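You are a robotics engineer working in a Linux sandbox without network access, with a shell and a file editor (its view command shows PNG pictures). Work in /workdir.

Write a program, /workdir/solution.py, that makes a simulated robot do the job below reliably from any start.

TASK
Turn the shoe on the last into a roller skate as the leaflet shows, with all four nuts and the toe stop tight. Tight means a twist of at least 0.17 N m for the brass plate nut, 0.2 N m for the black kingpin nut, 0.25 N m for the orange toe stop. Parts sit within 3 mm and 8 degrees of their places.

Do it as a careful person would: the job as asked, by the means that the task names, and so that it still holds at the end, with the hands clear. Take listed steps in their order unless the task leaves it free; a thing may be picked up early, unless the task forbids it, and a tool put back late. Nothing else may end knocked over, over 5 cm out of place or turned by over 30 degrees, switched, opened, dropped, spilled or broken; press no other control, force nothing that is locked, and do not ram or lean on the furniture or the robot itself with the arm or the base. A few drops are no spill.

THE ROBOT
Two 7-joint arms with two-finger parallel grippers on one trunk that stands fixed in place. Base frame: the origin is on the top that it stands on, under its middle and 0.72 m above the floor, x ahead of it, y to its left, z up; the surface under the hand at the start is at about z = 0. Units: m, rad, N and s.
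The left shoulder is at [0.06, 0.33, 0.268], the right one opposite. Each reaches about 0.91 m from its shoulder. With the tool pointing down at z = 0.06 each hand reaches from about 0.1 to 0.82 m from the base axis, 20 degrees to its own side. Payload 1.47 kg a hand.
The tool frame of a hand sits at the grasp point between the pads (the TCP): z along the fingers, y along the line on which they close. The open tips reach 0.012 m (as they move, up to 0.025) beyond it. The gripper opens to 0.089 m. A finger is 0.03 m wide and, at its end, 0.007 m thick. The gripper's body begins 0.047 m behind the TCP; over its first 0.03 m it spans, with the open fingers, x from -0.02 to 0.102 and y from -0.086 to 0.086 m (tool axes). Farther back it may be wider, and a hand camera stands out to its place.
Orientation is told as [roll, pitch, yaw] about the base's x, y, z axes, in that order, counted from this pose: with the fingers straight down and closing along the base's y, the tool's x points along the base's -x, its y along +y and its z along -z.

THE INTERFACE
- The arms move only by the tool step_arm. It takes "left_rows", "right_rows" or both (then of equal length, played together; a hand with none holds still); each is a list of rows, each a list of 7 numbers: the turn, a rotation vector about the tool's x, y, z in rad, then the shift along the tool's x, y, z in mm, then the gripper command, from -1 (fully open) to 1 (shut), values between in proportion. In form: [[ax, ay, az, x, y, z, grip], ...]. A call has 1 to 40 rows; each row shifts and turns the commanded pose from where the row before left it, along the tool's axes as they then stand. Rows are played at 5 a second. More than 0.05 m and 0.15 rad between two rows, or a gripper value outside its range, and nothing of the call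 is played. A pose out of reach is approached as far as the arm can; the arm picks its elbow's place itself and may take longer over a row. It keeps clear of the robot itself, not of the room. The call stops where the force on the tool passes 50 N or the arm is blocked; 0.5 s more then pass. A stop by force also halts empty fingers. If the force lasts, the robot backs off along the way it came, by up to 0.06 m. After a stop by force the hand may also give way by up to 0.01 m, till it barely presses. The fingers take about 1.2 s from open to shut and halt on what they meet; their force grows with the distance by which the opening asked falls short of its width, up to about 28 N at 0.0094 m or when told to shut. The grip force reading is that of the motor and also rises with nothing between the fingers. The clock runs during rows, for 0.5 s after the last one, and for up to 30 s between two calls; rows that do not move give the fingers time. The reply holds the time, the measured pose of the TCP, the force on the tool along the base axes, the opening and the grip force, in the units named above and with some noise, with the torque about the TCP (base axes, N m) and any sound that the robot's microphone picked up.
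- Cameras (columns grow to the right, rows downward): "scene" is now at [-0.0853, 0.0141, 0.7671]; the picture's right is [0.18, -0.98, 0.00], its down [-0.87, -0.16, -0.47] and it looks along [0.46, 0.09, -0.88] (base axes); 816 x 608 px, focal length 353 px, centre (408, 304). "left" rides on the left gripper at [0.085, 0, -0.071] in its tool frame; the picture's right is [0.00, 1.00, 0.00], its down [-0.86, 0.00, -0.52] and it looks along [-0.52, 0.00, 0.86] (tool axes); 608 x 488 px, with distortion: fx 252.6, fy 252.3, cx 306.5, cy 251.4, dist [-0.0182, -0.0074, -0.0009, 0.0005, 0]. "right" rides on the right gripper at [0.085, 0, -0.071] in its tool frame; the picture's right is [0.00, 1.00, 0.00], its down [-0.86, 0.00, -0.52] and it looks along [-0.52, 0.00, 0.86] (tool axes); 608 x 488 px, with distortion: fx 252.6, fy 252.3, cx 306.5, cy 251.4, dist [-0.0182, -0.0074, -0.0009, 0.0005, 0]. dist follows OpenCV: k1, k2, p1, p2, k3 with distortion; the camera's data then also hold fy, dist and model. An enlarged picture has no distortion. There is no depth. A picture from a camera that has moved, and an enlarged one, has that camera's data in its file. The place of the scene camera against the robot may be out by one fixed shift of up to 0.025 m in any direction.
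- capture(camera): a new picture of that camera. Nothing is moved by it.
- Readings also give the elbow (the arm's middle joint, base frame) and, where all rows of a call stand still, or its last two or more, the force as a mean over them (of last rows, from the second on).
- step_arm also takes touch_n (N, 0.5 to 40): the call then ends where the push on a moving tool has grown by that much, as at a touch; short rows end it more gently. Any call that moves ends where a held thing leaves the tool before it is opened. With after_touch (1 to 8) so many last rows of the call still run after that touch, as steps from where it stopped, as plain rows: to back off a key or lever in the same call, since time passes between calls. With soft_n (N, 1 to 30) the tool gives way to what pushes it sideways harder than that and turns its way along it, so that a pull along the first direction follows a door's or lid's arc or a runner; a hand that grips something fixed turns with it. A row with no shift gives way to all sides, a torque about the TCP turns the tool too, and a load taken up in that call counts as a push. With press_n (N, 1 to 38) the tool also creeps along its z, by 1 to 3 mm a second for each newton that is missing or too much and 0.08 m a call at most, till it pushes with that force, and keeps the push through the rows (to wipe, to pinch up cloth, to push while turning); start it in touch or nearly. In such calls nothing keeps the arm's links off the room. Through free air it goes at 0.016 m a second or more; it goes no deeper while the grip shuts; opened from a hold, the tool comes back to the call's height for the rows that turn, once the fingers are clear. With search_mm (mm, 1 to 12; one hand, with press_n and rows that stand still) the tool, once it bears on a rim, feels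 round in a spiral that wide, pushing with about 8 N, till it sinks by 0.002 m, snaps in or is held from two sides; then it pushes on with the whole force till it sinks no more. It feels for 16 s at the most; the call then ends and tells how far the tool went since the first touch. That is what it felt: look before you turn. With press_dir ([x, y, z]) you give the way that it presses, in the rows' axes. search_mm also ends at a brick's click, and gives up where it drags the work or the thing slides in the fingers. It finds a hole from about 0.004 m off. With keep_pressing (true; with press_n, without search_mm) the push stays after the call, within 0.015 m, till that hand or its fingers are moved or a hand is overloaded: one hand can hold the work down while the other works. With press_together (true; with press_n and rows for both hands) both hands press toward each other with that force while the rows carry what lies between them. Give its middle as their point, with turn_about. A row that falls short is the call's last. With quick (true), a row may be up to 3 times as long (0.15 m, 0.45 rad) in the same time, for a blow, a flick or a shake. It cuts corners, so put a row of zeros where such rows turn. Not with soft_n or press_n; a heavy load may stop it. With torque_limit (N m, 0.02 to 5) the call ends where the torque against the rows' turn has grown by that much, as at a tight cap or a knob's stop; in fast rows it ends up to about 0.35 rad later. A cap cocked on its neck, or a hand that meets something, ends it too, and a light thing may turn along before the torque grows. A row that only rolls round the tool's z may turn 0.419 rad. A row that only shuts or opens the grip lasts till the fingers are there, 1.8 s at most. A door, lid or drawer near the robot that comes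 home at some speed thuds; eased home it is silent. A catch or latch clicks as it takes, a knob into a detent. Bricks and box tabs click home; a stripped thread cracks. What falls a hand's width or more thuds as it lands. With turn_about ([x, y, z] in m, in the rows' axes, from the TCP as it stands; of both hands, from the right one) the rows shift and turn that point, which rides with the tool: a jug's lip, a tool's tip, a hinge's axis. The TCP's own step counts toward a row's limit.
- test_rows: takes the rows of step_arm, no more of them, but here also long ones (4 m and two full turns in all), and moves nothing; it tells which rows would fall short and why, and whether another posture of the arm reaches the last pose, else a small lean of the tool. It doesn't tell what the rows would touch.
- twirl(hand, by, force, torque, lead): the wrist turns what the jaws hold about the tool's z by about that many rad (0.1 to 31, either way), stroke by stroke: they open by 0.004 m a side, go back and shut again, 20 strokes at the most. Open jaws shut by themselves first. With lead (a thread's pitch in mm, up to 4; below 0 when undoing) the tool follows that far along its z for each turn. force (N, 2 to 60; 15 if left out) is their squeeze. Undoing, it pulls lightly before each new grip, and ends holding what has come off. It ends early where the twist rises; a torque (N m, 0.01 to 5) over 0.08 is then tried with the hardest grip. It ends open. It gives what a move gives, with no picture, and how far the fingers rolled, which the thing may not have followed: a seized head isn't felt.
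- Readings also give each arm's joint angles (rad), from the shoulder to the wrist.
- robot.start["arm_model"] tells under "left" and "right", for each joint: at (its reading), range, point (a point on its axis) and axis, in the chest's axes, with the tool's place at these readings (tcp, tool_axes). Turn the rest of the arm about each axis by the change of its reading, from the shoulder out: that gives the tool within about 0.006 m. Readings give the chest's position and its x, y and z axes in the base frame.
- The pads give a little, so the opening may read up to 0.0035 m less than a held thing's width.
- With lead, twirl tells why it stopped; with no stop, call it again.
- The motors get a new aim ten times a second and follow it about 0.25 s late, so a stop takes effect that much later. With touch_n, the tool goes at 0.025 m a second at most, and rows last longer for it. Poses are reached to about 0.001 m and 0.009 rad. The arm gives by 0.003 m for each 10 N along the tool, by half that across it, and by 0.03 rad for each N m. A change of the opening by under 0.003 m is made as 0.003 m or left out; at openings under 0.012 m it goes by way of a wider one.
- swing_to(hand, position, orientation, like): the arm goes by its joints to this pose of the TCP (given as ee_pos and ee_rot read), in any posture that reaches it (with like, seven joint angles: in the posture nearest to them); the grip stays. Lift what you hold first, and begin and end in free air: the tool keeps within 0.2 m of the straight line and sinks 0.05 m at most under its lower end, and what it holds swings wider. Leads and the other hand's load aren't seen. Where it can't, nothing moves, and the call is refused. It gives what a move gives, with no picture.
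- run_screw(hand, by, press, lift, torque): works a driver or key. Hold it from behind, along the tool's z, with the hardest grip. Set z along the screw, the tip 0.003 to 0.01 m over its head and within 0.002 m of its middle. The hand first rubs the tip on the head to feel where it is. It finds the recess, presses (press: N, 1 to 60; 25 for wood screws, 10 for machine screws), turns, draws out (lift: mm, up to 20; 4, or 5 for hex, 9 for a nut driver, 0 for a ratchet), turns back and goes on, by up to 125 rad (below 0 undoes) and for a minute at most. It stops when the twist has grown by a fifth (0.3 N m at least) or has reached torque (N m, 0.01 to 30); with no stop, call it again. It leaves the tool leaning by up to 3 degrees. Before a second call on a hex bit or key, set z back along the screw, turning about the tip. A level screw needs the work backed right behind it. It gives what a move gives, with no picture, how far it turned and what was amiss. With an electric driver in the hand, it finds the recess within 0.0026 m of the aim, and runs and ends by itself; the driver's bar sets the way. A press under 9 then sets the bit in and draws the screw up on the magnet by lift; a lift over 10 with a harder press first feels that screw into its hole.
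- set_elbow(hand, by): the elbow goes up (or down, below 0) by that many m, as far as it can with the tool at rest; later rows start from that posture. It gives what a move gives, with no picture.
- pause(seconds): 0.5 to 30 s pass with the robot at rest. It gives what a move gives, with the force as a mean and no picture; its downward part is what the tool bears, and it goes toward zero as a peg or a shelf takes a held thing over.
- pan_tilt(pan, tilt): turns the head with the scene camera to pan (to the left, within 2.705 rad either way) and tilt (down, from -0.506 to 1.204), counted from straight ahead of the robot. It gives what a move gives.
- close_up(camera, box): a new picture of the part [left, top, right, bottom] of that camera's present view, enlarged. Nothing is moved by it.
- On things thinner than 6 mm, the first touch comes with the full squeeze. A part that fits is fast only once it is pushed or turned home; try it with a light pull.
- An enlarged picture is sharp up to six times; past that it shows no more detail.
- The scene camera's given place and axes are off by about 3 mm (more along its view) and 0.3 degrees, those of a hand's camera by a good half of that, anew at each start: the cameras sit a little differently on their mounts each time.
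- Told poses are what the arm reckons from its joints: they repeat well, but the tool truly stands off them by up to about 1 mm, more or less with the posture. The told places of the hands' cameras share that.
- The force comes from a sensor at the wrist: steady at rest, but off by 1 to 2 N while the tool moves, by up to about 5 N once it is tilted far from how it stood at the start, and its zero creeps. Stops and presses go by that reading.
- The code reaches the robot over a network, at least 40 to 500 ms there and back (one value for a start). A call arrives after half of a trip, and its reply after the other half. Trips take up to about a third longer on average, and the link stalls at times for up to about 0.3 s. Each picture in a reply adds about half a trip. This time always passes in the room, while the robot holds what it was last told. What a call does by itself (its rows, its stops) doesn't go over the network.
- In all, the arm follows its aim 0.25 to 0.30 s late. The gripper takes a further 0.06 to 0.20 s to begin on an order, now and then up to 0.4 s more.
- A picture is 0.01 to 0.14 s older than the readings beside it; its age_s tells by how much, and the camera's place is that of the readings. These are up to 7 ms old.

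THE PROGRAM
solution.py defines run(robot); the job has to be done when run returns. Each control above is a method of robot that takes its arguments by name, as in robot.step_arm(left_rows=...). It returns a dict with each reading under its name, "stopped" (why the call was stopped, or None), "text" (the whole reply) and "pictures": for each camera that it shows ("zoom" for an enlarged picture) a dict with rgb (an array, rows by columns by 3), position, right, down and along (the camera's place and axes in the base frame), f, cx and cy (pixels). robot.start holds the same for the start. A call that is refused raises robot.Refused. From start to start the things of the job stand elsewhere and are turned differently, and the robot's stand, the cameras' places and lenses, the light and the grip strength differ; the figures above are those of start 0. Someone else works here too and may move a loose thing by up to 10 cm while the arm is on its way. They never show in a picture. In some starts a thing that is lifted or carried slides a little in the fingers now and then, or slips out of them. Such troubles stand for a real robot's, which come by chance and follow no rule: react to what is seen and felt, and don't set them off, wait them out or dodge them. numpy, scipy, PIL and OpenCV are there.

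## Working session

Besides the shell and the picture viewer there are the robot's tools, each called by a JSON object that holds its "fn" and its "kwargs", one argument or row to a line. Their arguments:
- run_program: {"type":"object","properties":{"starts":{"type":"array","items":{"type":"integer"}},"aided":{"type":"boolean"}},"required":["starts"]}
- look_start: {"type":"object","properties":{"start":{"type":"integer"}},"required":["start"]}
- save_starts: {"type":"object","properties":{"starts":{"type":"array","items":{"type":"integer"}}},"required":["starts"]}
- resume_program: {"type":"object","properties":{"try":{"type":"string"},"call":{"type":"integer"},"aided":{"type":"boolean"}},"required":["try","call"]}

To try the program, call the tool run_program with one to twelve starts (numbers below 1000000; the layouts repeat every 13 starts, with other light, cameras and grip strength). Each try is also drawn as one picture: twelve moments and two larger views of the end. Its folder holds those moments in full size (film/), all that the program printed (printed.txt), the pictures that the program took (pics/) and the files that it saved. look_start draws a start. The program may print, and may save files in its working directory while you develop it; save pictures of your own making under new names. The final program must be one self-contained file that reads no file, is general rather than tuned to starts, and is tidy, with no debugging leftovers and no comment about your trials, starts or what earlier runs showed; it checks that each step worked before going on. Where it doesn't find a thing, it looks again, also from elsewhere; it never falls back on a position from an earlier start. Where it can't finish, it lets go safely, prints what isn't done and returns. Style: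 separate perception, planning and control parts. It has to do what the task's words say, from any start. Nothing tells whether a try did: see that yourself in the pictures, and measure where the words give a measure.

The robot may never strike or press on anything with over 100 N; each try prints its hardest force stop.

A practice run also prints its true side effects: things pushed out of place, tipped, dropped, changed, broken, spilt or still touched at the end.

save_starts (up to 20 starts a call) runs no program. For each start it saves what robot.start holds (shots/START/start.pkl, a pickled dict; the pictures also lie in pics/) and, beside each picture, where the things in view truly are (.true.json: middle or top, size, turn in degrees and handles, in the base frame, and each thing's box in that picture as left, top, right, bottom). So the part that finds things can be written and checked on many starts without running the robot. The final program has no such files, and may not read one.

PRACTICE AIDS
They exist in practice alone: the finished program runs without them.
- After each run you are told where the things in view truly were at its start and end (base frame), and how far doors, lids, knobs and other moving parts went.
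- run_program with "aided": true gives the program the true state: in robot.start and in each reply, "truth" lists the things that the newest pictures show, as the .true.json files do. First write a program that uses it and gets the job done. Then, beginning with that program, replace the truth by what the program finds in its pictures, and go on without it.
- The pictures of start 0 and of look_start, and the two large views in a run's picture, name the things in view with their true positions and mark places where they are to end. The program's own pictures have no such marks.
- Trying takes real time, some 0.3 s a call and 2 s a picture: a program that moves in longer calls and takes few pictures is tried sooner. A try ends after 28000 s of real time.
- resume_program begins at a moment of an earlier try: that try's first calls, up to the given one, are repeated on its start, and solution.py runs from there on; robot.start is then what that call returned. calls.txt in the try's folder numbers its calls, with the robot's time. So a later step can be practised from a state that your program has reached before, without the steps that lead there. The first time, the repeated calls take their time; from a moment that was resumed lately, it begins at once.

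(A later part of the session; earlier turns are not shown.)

```bash
cd /workdir
cat dev/base.py dev/e7.py dev/e8.py; head -c 5000 runs/011_start10/printed.txt; ls runs/011_start10 runs/012_start10
```

```text
import time
import numpy as np, cv2
from scipy.spatial.transform import Rotation as Rot
R0=np.diag([-1.,1,-1])
def rpy2R(rpy): return Rot.from_euler('xyz',rpy).as_matrix()@R0
def R2rpy(R): return Rot.from_matrix(R@R0).as_euler('xyz')
def down(yaw,pitch=0,roll=0):
    return Rot.from_euler('z',yaw).as_matrix()@Rot.from_euler('xy',[roll,pitch]).as_matrix()@R0
def g_of(w): return float(np.clip(1-2*w/0.089,-1,1))
class Arm:
    def __init__(s,robot,side):
        s.robot=robot; s.side=side; s.g=-1; s.r=robot.start
    @property
    def p(s): return np.array(s.r[s.side+'_ee_pos'])
    @property
    def R(s): return rpy2R(s.r[s.side+'_ee_rot'])
    def get(s,k): return s.r[s.side+'_'+k]
    def show(s,tag=''):
        print(tag,'t',s.r['t'],'p',s.get('ee_pos'),'r',s.get('ee_rot'),'F',s.get('ft_force'),'T',s.get('wrist_torque'),'w',s.get('grip_width'),s.get('grasp_force'),'j',s.get('joint angles'),s.r['stopped'])
    def rows(s,p,R,step=0.03,ang=0.13,g=None):
        p0,Rc=s.p,s.R
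        if g is not None: s.g=g
        rv=Rot.from_matrix(Rc.T@R).as_rotvec(); d=np.array(p)-p0
        n=max(1,int(np.ceil(max(np.linalg.norm(d)/step,np.linalg.norm(rv)/ang))))
        out=[]
        for i in range(n):
            out.append([*map(float,rv/n),*map(float,Rc.T@d/n*1000),s.g])
            Rc=Rc@Rot.from_rotvec(rv/n).as_matrix()
        return out
    def play(s,rows,**k):
        for i in range(0,len(rows),40):
            s.r=s.robot.step_arm(**{s.side+'_rows':rows[i:i+40]},**k)
        return s.r
    def go(s,p,R=None,step=0.03,g=None,**k):
        return s.play(s.rows(p,s.R if R is None else R,step,g=g),**k)
    def grip(s,w):
        s.g=g_of(w); return s.play([[0,0,0,0,0,0,s.g]])
    def zoom(s,X,half):
        Rm=s.R; pos=s.p+Rm@np.array([0.085,0,-0.071])
        d=Rm.T@(np.array(X)-pos)
        z=d@[-0.519,0,0.855]; u=306.5+252.6*d[1]/z; v=251.4+252.3*(d@[-0.855,0,-0.519])/z
        h=max(252.6*half/z,50)
        u=np.clip(u,h,608-h); v=np.clip(v,h*.8,488-h*.8)
        return s.robot.close_up(camera=s.side,box=[int(u-h),int(v-h*.8),int(u+h),int(v+h*.8)])
    def look(s,X,dist,yaw,elev):
        """camera at dist from X, looking along yaw with elevation elev below horizontal"""
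        R=down(yaw,pitch=-(np.radians(58.7)-elev))
        al=R@np.array([-0.519,0,0.855])
        cam=np.array(X)-al*dist
        return cam-R@np.array([0.085,0,-0.071]),R
rad=np.radians
LOG=open('log.txt','w')
import builtins
def print(*a,**k): builtins.print(*a,file=LOG,flush=True)
def reach(w): return 0.0247-0.055+np.sqrt(0.055**2-(w/2-0.009)**2)
def extra(a): print('   >>',time.strftime('%X'),[l[:150] for l in a.r['text'].split('\n') if not l.startswith(('left_','right_','t:','chest','head','left joints','right joints'))])
def settle(a,p,R):
    for i in range(3):
        a.go(p,R,step=0.01)
        if np.linalg.norm(a.p[:2]-p[:2])<0.0004: break
def pick(a,xy,tipz,w,R,op=0.014,up=0.27):
    a.grip(w+op); swing(a,[*xy,0.25],R); z=tipz+reach(w)
    a.go([*xy,z+0.03],R); a.zoom([*xy,0.02],0.04); settle(a,np.array([*xy,z]),R); a.grip(0); a.show('held'); a.go([*xy,up],R); a.show('up')
def put(a,xy,ztip,zseat,R,f=4,up=0.27,zoom=0.03):
    swing(a,[*xy,up],R); a.go([*xy,ztip+0.012],R); settle(a,np.array([*xy,ztip+0.005]),R)
    a.zoom(a.p+[0,0,-0.03],zoom)
    a.go([*xy,zseat-0.004],R,step=0.003,touch_n=f); a.show('down'); print('   want tip',ztip,'seat',zseat); extra(a)
    if a.p[2]>ztip-0.003:
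        a.play([[0,0,0,0,0,0,1]]*5,press_n=6,search_mm=4); a.show('search'); extra(a)
        a.go([*a.p[:2],zseat-0.004],R,step=0.003,touch_n=f); a.show('down2')
    a.zoom(a.p+[0,0,-0.03],zoom)
def screw(a,w,tight):
    sg=1 if a.side=='right' else -1
    xy=a.p[:2]
    def j7(): return a.get('joint angles')[6]*sg
    def turn(by,g,lead,n=None,**k):
        n=n or int(np.ceil(abs(by)/0.41))
        return [[0,0,by/n,0,0,lead*by/n/6.283,g]]*n
    for s in range(16):
        a.play(turn(2.6-j7(),1,1.0),torque_limit=0.1); a.show('fwd'); extra(a)
        if a.r['stopped']: break
        g=g_of(w+0.005)
        a.play([[0,0,0,0,0,0,g]]+turn(-2.6-j7(),g,0)); a.show('back')
        d=a.R.T@np.r_[xy-a.p[:2],0]*1000
        a.play([[0,0,0,*d,g],[0,0,0,0,0,0,1]]); a.show('shut')
        if s%3==1: a.zoom(a.p+[0,0,-0.03],0.03)
    a.zoom(a.p+[0,0,-0.03],0.03)
    if j7()>1:
        g=g_of(w+0.005); a.play([[0,0,0,0,0,0,g]]+turn(-2,g,0)+[[0,0,0,0,0,0,1]]); a.show('regrip')
    for i in range(14):
        a.play([[0,0,0.03 if i<8 else 0.1,0,0,0,1]]+[[0,0,0,0,0,0,1]]*2); a.show('more'); extra(a)
    a.grip(w+0.005); a.show('open'); a.go(a.p+[0,0,0.07]); a.zoom([*xy,0.18],0.05)
def run(robot):
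    L=Arm(robot,'left'); Rr=Arm(robot,'right')
    lay={0.332:10,0.3658:3,0.3987:4}[robot.start['left_ee_pos'][0]]
    swing(Rr,[0.35,-0.3,0.3],down(rad(-180)))
    D=down(rad(90))
    pick(L,[0.412,0.045],0.0218,0.04,D)
    put(L,[0.267,0.048],0.1935,0.1754,D,f=6,zoom=0.06)
    L.grip(0.054); L.go([0.267,0.045,0.3],D)
    P=np.array([0.267,0.034]); u=np.array([0,1.])
    for yaw in (90,180,270):
        swing(L,[0.267,0.05,0.27],down(rad(yaw))); robot.capture(camera='left'); L.zoom([0.267,0.055,0.17],0.07)
    if lay==10:
        pick(L,[0.463,0.238],0.0175,0.021,D)
        put(L,P+0.021*u,0.169+0.0065+0.0247,0.185,D)
        screw(L,0.021,0.17)
    if lay==3:
        K=P-0.058*u
        pick(L,[0.464,0.175],0.016,0.024,D)
        put(L,K,0.208+0.005+0.0247,0.161+0.005+0.0247,D); L.grip(0.03); L.go([*K,0.28],D); L.zoom([*K,0.18],0.05)
        swing(L,[0.35,0.35,0.3],down(rad(180)))
        ax=np.array([np.cos(rad(101)),np.sin(rad(101))])
        G=down(rad(101-360))
        pick(Rr,np.array([0.3185,-0.263])-0.014*ax,0.036,0.014,G,op=0.02,up=0.1)
        robot.capture(camera='right'); Rr.zoom(Rr.p+[0,0,-0.03],0.06)
        Rr.go(Rr.p+[0,0,0.2])
        # ring lies at 191 deg while tool yaw is 101: turn so that ring lies at +90 -> tool yaw 0-360
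        G=down(rad(0))
        A=K-0.0245*u
        put(Rr,A-[0.014,0],0.208+0.010+0.0247,0.173+0.010+0.0247,G,f=5,up=0.3,zoom=0.06)
        Rr.grip(0.022); Rr.go(Rr.p+[0,0,0.08]); Rr.zoom([*K,0.18],0.07)
        swing(Rr,[0.35,-0.3,0.3],down(rad(-180)))
        E=down(rad(270))
        pick(L,[0.434,0.226],0.016,0.022,E)
        put(L,K,0.208+0.005+0.0247,0.178+0.005+0.0247,E); L.grip(0.028); L.go([*K,0.28],E); L.zoom([*K,0.19],0.05)
        pick(L,[0.287,0.369],0.0195,0.026,down(rad(180)))
        put(L,K,0.208+0.0005+0.0247,0.190+0.0005+0.0247,E); L.grip(0.032); L.go([*K,0.28],E); L.zoom([*K,0.19],0.05)
        pick(L,[0.402,0.372],0.017,0.025,E)
        put(L,K,0.208+0.006+0.0247,0.195+0.006+0.0247,E)
        screw(L,0.025,0.2)
    if lay==4:
        swing(L,[0.35,0.4,0.3],down(rad(180)))
        K=P+0.129*u; E=down(rad(-90))
        pick(Rr,[0.303,-0.241],0.015,0.022,E)
        put(Rr,K,0.178+0.004+0.0247,0.157+0.004+0.0247,E); Rr.grip(0.03); Rr.go([*K,0.28],E); Rr.zoom([*K,0.17],0.05)
        pick(Rr,[0.442,-0.287],0.030,0.042,E,up=0.3)
        put(Rr,K,0.178+0.019+0.0235,0.167+0.019+0.0235,E,up=0.3,zoom=0.04)
        screw(Rr,0.042,0.25)
rad=np.radians
LOG=open('log.txt','w')
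import builtins
def print(*a,**k): builtins.print(*a,file=LOG,flush=True)
def extra(a): print('   >>',[l[:400] for l in a.r['text'].split('\n') if not l.startswith(('left_','right_','t:','chest','head','left joints','right joints'))])
def brief(a,tag): print(tag,a.r['t'],'z',a.get('ee_pos'),'yaw',a.get('ee_rot')[2],'F',a.get('ft_force'),'Tz',a.get('wrist_torque')[2],'w',a.get('grip_width'),a.r['stopped'])
def run(robot):
    a=Arm(robot,'left'); a.g=1
    r=robot.close_up(camera='left',box=[250,220,350,300])
    print([t for t in r.get('truth',[]) if 'brass' in t['name']])
    xy=np.array([0.2675,0.0553])
    a.grip(0.025); a.go([*xy,0.192]); a.go([*xy,0.192],down(rad(120))); a.go([*xy,0.1835],down(rad(120)),step=0.004,touch_n=4); brief(a,'deep'); a.grip(0); brief(a,'shut')
    for i in range(22):
        a.play([[0,0,0.05,0,0,0,1]]+[[0,0,0,0,0,0,1]]); brief(a,'more')
    a.grip(0.025); a.go([*xy,0.1835],down(rad(120))); a.grip(0); brief(a,'regrip')
    for lim in (0.2,0.25,0.3):
        a.play([[0,0,0.04,0,0,0,1]]*25,torque_limit=lim); brief(a,f'lim{lim}'); extra(a)
        a.r=robot.pause(seconds=0.5); brief(a,'pause')
        a.grip(0.025); a.go([*xy,0.1835],down(rad(120))); a.grip(0); brief(a,'regrip')
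    a.r=robot.twirl(hand='left',by=0.6,force=60,torque=0.25,lead=1.0); brief(a,'twirl'); extra(a)
    a.grip(0.025); a.go([*xy,0.1835],down(rad(80))); a.grip(0); brief(a,'regrip')
    for i in range(16):
        a.play([[0,0,-0.04,0,0,0,1]]+[[0,0,0,0,0,0,1]]); brief(a,'undo')
    r=robot.close_up(camera='left',box=[250,220,350,300])
    print([t for t in r.get('truth',[]) if 'brass' in t['name']])
    a.grip(0.025); a.go([*xy,0.26])
runs/011_start10:
calls.txt
film
film.png
log.txt
pics
printed.txt
solution.py

runs/012_start10:
calls.txt
film
film.png
log.txt
pics
printed.txt
solution.py
```

```bash
cd /workdir && for n in 10 3 4; do echo "== $n"; grep -v "^back\|^shut\|^fwd\|^more" runs/011_start$n/log.txt | grep -v ">> \[[0-9: ']*\[\]" | sed "s/ j \[[^]]*\]//; s/ r \[[^]]*\]//; s/ T \[[^]]*\]//" | grep -v '>> ..:..:.. \[\]' | cut -c1-330 | head -48; done; grep "^fwd" runs/011_start10/log.txt | sed "s/ j \[[^]]*\]//; s/ r \[[^]]*\]//" | cut -c1-250
```

```text
== 10
swing [ 0.35 -0.3   0.3 ] [ 0.1  -0.65 -0.    2.4   0.    1.39  0.1 ] 0.0 dt 3.7
 t 3.7 p [0.3495, -0.3006, 0.2995] F [-0.6, 0.1, -0.2] w 0.0888 0.2 None
swing [0.412 0.045 0.25 ] [ 0.68 -0.07 -0.    2.05  0.    1.16 -0.89] 0.0 dt 2.4
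 t 7.5 p [0.4121, 0.0451, 0.2497] F [-0.1, 0.3, -0.5] w 0.0541 0.1 None
held t 13.9 p [0.4112, 0.045, 0.0451] F [-0.2, 0.0, 0.0] w 0.04 22.5 None
up t 16.1 p [0.4119, 0.0451, 0.2702] F [0.1, 0.0, -2.2] w 0.04 22.9 None
swing [0.267 0.048 0.27 ] [ 0.94 -0.43 -0.    2.34  0.    1.24 -0.63] 0.0 dt 1.3
 t 17.4 p [0.2666, 0.0479, 0.2704] F [-0.4, -0.1, -2.5] w 0.04 22.7 None
down t 22.6 p [0.2668, 0.0477, 0.1931] F [-0.1, -0.2, -2.2] w 0.04 23.0 stopped in row 5 (left hand): the force on the tool changed by as much as was asked; the commanded pose now lies on the row's line, as far along as the tool got
   want tip 0.1935 seat 0.1754
   >> 08:09:25 ["stopped in row 5 (left hand): the force on the tool changed by as much as was asked; the commanded pose now lies on the row's line, as far along as th"]
search t 25.9 p [0.2668, 0.0488, 0.1754] F [0.1, 0.3, -1.8] w 0.04 23.4 stopped in row 5 (left hand): it sank and bears again, or is held from two sides; the commanded pose is now the measured one
   >> 08:09:40 ['the left tool went since the first touch: [-0.0004, 0.0008, -0.0176]', 'stopped in row 5 (left hand): it sank and bears again, or is held from two sides; the commanded pose is now the measured one']
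down2 t 27.1 p [0.267, 0.0486, 0.1754] F [-0.1, -0.1, -2.1] w 0.04 23.3 stopped in row 2 (left hand): the force on the tool changed by as much as was asked; the commanded pose now lies on the row's line, as far along as the tool got
swing [0.267 0.05  0.27 ] [ 0.93 -0.44 -0.    2.34  0.    1.24 -0.64] 0.0 dt 0.9
 t 31.0 p [0.2672, 0.0507, 0.2694] F [0.2, 0.1, -0.1] w 0.0536 0.0 None
swing [0.267 0.05  0.27 ] [ 0.93 -0.44 -0.    2.34  0.    1.24  0.93] 0.0 dt 2.8
 t 33.8 p [0.267, 0.0499, 0.2705] F [0.0, 0.2, -0.4] w 0.0536 0.1 None
swing [0.267 0.05  0.27 ] [ 0.93 -0.44 -0.    2.34  0.    1.24  2.51] 0.0 dt 2.7
 t 36.5 p [0.2667, 0.0496, 0.2701] F [0.2, 0.1, -0.3] w 0.0536 0.1 None
swing [0.463 0.238 0.25 ] [ 0.22 -0.2  -0.    2.19  0.    1.15 -1.35] 0.0 dt 5.1
 t 43.0 p [0.4623, 0.2382, 0.2496] F [-0.3, -0.1, 0.2] w 0.0347 0.1 None
held t 47.6 p [0.4636, 0.2383, 0.0423] F [-0.3, 0.3, 0.3] w 0.0207 23.0 None
up t 49.8 p [0.4625, 0.2372, 0.2707] F [-0.2, 0.0, -0.9] w 0.0207 23.3 None
swing [0.267 0.055 0.27 ] [ 0.93 -0.45 -0.    2.35  0.    1.24 -0.65] 0.0 dt 1.7
 t 51.5 p [0.2662, 0.0552, 0.2701] F [0.2, -0.3, -0.8] w 0.0207 22.5 None
down t 56.6 p [0.2676, 0.0554, 0.1944] F [0.4, 0.0, 0.1] w 0.0207 23.6 stopped in row 5 (left hand): the force on the tool changed by as much as was asked; the commanded pose now lies on the row's line, as far along as the tool got
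   want tip 0.20020000000000002 seat 0.185
   >> 08:10:43 ["stopped in row 5 (left hand): the force on the tool changed by as much as was asked; the commanded pose now lies on the row's line, as far along as th"]
   >> 08:14:51 ['stopped in row 6 (left hand): the torque grew by the amount asked; the commanded pose is now the measured one']
open t 140.3 p [0.2676, 0.0548, 0.1852] F [-0.4, 0.0, 0.3] w 0.026 0.0 None
== 3
swing [ 0.35 -0.3   0.3 ] [ 0.1  -0.65  0.    2.4  -0.    1.39  0.1 ] 0.0 dt 3.9
 t 3.9 p [0.3502, -0.2998, 0.2996] F [-0.3, 0.3, -0.1] w 0.0888 0.0 None
swing [0.412 0.045 0.25 ] [ 0.68 -0.07 -0.    2.05  0.    1.16 -0.89] 0.0 dt 3.0
 t 8.8 p [0.4124, 0.0451, 0.2501] F [-0.3, -0.3, -0.4] w 0.054 0.0 None
held t 15.8 p [0.412, 0.0451, 0.0448] F [0.4, -0.2, 0.0] w 0.04 28.2 None
up t 18.4 p [0.4115, 0.0446, 0.2692] F [0.0, 0.0, -2.8] w 0.04 28.2 None
swing [0.267 0.048 0.27 ] [ 0.94 -0.43 -0.    2.34  0.    1.24 -0.63] 0.0 dt 1.9
 t 20.3 p [0.267, 0.0485, 0.2704] F [-0.7, -0.2, -2.9] w 0.04 27.4 None
down t 29.2 p [0.267, 0.0482, 0.1751] F [-0.3, -0.7, -2.2] w 0.04 27.2 stopped in row 9 (left hand): the force on the tool changed by as much as was asked; the commanded pose now lies on the row's line, as far along as the tool got
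   want tip 0.1935 seat 0.1754
   >> 08:09:41 ["stopped in row 9 (left hand): the force on the tool changed by as much as was asked; the commanded pose now lies on the row's line, as far along as th"]
swing [0.267 0.05  0.27 ] [ 0.93 -0.44 -0.    2.34  0.    1.24 -0.64] 0.0 dt 1.3
 t 34.7 p [0.2669, 0.05, 0.27] F [-0.4, -0.3, -0.6] w 0.0535 0.1 None
swing [0.267 0.05  0.27 ] [ 0.93 -0.44 -0.    2.34  0.    1.24  0.93] 0.0 dt 4.4
 t 39.1 p [0.2669, 0.05, 0.2695] F [-0.1, -0.2, -0.5] w 0.0535 0.1 None
swing [0.267 0.05  0.27 ] [ 0.93 -0.44 -0.    2.34  0.    1.24  2.51] 0.0 dt 4.4
 t 43.5 p [0.2673, 0.0501, 0.2694] F [-0.1, -0.4, -0.3] w 0.0535 0.1 None
swing [0.464 0.175 0.25 ] [ 0.37 -0.14 -0.    2.13  0.    1.15 -1.2 ] 0.0 dt 5.3
 t 51.7 p [0.4639, 0.1751, 0.2501] F [0.0, -0.5, -0.3] w 0.0375 0.0 None
held t 58.5 p [0.4639, 0.1754, 0.041] F [0.1, -0.2, -0.4] w 0.0241 27.7 None
up t 61.1 p [0.4641, 0.174, 0.2702] F [-0.6, -0.5, -0.6] w 0.0241 27.8 None
swing [ 0.267 -0.024  0.27 ] [ 1.04 -0.22 -0.    2.16  0.    1.21 -0.53] 0.0 dt 2.1
 t 63.2 p [0.2664, -0.0241, 0.2696] F [-0.2, 0.2, -0.4] w 0.0241 28.0 None
down t 73.7 p [0.267, -0.0239, 0.1927] F [0.1, -0.5, 0.1] w 0.0241 28.0 stopped in row 19 (left hand): the force on the tool changed by as much as was asked; the commanded pose now lies on the row's line, as far along as the tool got
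   want tip 0.2377 seat 0.1907
   >> 08:10:52 ["stopped in row 19 (left hand): the force on the tool changed by as much as was asked; the commanded pose now lies on the row's line, as far along as t"]
swing [0.35 0.35 0.3 ] [-0.07 -0.65 -0.    2.41  0.    1.39 -0.07] 0.0 dt 3.4
 t 80.7 p [0.3496, 0.3507, 0.2996] F [-0.3, -0.3, -0.3] w 0.03 0.0 None
swing [ 0.321 -0.277  0.25 ] [ 0.2  -0.74  0.    2.6  -0.    1.28  1.58] 0.0 dt 3.1
 t 85.8 p [0.3214, -0.2763, 0.25] F [-0.3, 0.1, 0.4] w 0.0339 0.1 None
held t 94.5 p [0.3221, -0.2772, 0.0609] F [-0.6, 0.1, 1.2] w 0.0157 27.9 None
up t 96.0 p [0.32, -0.2768, 0.0996] F [0.3, 0.3, -1.8] w 0.0151 28.3 None
swing [ 0.253 -0.048  0.3  ] [ 0.97 -0.47  0.    2.28 -0.    1.33 -2.17] 0.0 dt 5.4
 t 105.2 p [0.2532, -0.0484, 0.2998] F [-0.1, 0.1, -2.1] w 0.0151 28.4 None
down t 111.1 p [0.2524, -0.0486, 0.232] F [-0.1, 1.1, -2.4] w 0.014 27.8 stopped in row 8 (right hand): the force on the tool changed by as much as was asked; the commanded pose now lies on the row's line, as far along as the tool got
   want tip 0.2427 seat 0.2077
   >> 08:12:14 ["stopped in row 8 (right hand): the force on the tool changed by as much as was asked; the commanded pose now lies on the row's line, as far along as t"]
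swing [ 0.35 -0.3   0.3 ] [ 0.1  -0.65  0.    2.4  -0.    1.39  0.1 ] 0.0 dt 4.5
 t 119.2 p [0.3501, -0.2999, 0.3002] F [-0.1, 0.3, -0.1] w 0.0216 0.0 None
swing [0.434 0.226 0.25 ] [ 0.27 -0.29 -0.    2.27  0.    1.16  1.84] 0.0 dt 3.3
 t 124.0 p [0.4344, 0.2258, 0.2501] F [-0.4, -0.2, 0.1] w 0.0361 0.1 None
held t 132.9 p [0.4342, 0.2256, 0.0408] F [-0.4, -0.3, 0.2] w 0.0221 28.1 None
up t 135.7 p [0.433, 0.2243, 0.2696] F [0.3, -0.1, 0.0] w 0.0221 28.2 None
swing [ 0.267 -0.024  0.27 ] [ 1.04 -0.22 -0.    2.16  0.    1.21  2.61] 0.0 dt 2.8
 t 138.5 p [0.267, -0.024, 0.2701] F [0.1, 0.3, -0.1] w 0.0221 27.5 None
down t 148.5 p [0.267, -0.0252, 0.2097] F [-0.4, -0.4, 0.2] w 0.0221 27.8 stopped in row 13 (left hand): the force on the tool changed by as much as was asked; the commanded pose now lies on the row's line, as far along as the tool got
   want tip 0.2377 seat 0.2077
   >> 08:13:22 ["stopped in row 13 (left hand): the force on the tool changed by as much as was asked; the commanded pose now lies on the row's line, as far along as t"]
== 4
swing [ 0.35 -0.3   0.3 ] [ 0.1  -0.65 -0.    2.4   0.    1.39  0.1 ] 0.0 dt 3.8
 t 3.8 p [0.3495, -0.3, 0.2999] F [-0.2, 0.3, 0.2] w 0.089 0.0 None
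swing [0.412 0.045 0.25 ] [ 0.68 -0.07 -0.    2.05  0.    1.16 -0.89] 0.0 dt 2.7
 t 8.5 p [0.4124, 0.0451, 0.2494] F [0.1, -0.1, 0.1] w 0.0541 0.1 None
held t 15.0 p [0.4122, 0.0447, 0.0462] F [-0.2, 0.6, 0.7] w 0.04 28.4 None
up t 17.4 p [0.4119, 0.0459, 0.2698] F [0.1, -0.3, -2.2] w 0.04 27.8 None
swing [0.267 0.048 0.27 ] [ 0.94 -0.43  0.    2.34 -0.    1.24 -0.63] 0.0 dt 1.5
 t 18.9 p [0.2664, 0.048, 0.2698] F [0.0, -0.3, -2.2] w 0.04 28.2 None
down t 24.4 p [0.2674, 0.048, 0.1767] F [-0.2, -0.3, -1.4] w 0.04 28.2 stopped in row 9 (left hand): the force on the tool changed by as much as was asked; the commanded pose now lies on the row's line, as far along as the tool got
   want tip 0.1935 seat 0.1754
   >> 08:09:31 ["stopped in row 9 (left hand): the force on the tool changed by as much as was asked; the commanded pose now lies on the row's line, as far along as th"]
swing [0.267 0.05  0.27 ] [ 0.93 -0.44  0.    2.34 -0.    1.24 -0.64] 0.0 dt 1.2
 t 29.2 p [0.2671, 0.0502, 0.2701] F [0.0, -0.2, 0.3] w 0.0538 0.0 None
swing [0.267 0.05  0.27 ] [ 0.93 -0.44  0.    2.34 -0.    1.24  0.93] 0.0 dt 3.5
 t 32.7 p [0.2671, 0.0503, 0.2698] F [0.0, -0.2, -0.1] w 0.0538 0.0 None
swing [0.267 0.05  0.27 ] [ 0.93 -0.44  0.    2.34 -0.    1.24  2.5 ] 0.0 dt 3.6
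 t 36.3 p [0.2671, 0.0505, 0.2704] F [0.0, 0.2, 0.0] w 0.0538 0.1 None
swing [0.35 0.4  0.3 ] [-0.24 -0.62  0.    2.39 -0.    1.38 -0.24] 0.0 dt 4.8
 t 41.1 p [0.3496, 0.4002, 0.3002] F [0.0, -0.4, 0.2] w 0.0538 0.1 None
swing [ 0.303 -0.241  0.25 ] [ 0.35 -0.78  0.    2.62 -0.    1.3  -1.22] 0.0 dt 2.4
 t 45.4 p [0.3032, -0.2413, 0.2495] F [0.3, -0.3, 0.2] w 0.0358 0.0 None
held t 52.1 p [0.3032, -0.2409, 0.0401] F [-0.1, 0.1, 0.0] w 0.0218 28.2 None
up t 54.5 p [0.301, -0.2411, 0.2685] F [-0.2, 0.2, -0.2] w 0.0218 27.4 None
swing [0.267 0.163 0.27 ] [ 1.17  0.2   0.    1.68  0.    1.27 -0.4 ] 0.0 dt 2.9
 t 57.4 p [0.2674, 0.1621, 0.2695] F [0.1, 0.6, 0.0] w 0.0218 28.2 None
down t 64.9 p [0.2671, 0.1641, 0.1847] F [0.3, 0.4, 3.7] w 0.0211 27.8 None
   want tip 0.2067 seat 0.1857
swing [ 0.442 -0.287  0.25 ] [ 0.11 -0.3  -0.    2.28  0.    1.16 -1.46] 0.0 dt 3.0
 t 73.3 p [0.442, -0.2862, 0.2506] F [0.4, 0.3, 0.0] w 0.0563 0.1 None
held t 81.2 p [0.4421, -0.2867, 0.0537] F [0.3, 0.3, 0.5] w 0.0413 27.8 None
up t 83.8 p [0.4411, -0.2874, 0.3] F [0.2, 0.4, -0.5] w 0.0413 26.8 None
swing [0.267 0.163 0.3  ] [ 1.17  0.19  0.    1.6   0.    1.35 -0.4 ] 0.0 dt 2.2
 t 86.0 p [0.266, 0.1642, 0.3006] F [0.2, 0.5, 0.1] w 0.0406 26.1 None
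down t 91.3 p [0.2668, 0.1634, 0.2089] F [0.0, 0.5, 0.8] w 0.0406 26.3 stopped in row 7 (right hand): the force on the tool changed by as much as was asked; the commanded pose now lies on the row's line, as far along as the tool got
   want tip 0.22049999999999997 seat 0.2095
   >> 08:11:34 ["stopped in row 7 (right hand): the force on the tool changed by as much as was asked; the commanded pose now lies on the row's line, as far along as t"]
   >> 08:14:58 ['stopped in row 5 (right hand): the torque grew by the amount asked; the commanded pose is now the measured one']
open t 168.1 p [0.2692, 0.1643, 0.2029] F [0.2, 0.4, 0.1] w 0.0464 0.0 None
fwd t 58.4 p [0.2676, 0.0553, 0.1941] F [3.0, 0.6, -0.1] T [-0.05, -0.05, 0.02] w 0.0207 22.9 None
fwd t 66.7 p [0.2671, 0.0553, 0.1935] F [-3.6, 0.5, 3.8] T [0.07, 0.05, 0.02] w 0.0207 23.5 None
fwd t 75.6 p [0.2682, 0.0553, 0.1923] F [0.1, -2.3, 2.0] T [-0.03, 0.0, 0.01] w 0.02 23.2 None
fwd t 83.4 p [0.2677, 0.0552, 0.1911] F [-0.9, -0.1, 3.1] T [0.01, 0.03, 0.03] w 0.0205 22.5 None
fwd t 91.1 p [0.2674, 0.0551, 0.1894] F [-0.1, 0.1, 0.2] T [0.0, -0.02, 0.0] w 0.0207 23.1 None
fwd t 99.4 p [0.2677, 0.0552, 0.1885] F [-0.3, -0.4, -0.2] T [0.04, -0.02, -0.02] w 0.0207 22.7 None
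fwd t 107.6 p [0.2672, 0.0551, 0.1873] F [-0.1, -0.4, 0.1] T [-0.03, -0.02, 0.0] w 0.0207 22.8 None
fwd t 115.7 p [0.2677, 0.0554, 0.1857] F [-0.3, -0.2, 0.1] T [0.02, -0.03, -0.02] w 0.02 22.3 None
fwd t 122.3 p [0.2681, 0.0552, 0.1853] F [-0.4, -0.2, 0.0] T [-0.02, -0.05, 0.02] w 0.0205 23.1 stopped in row 6 (left hand): the torque grew by the amount asked; the commanded pose is now the measured one
```

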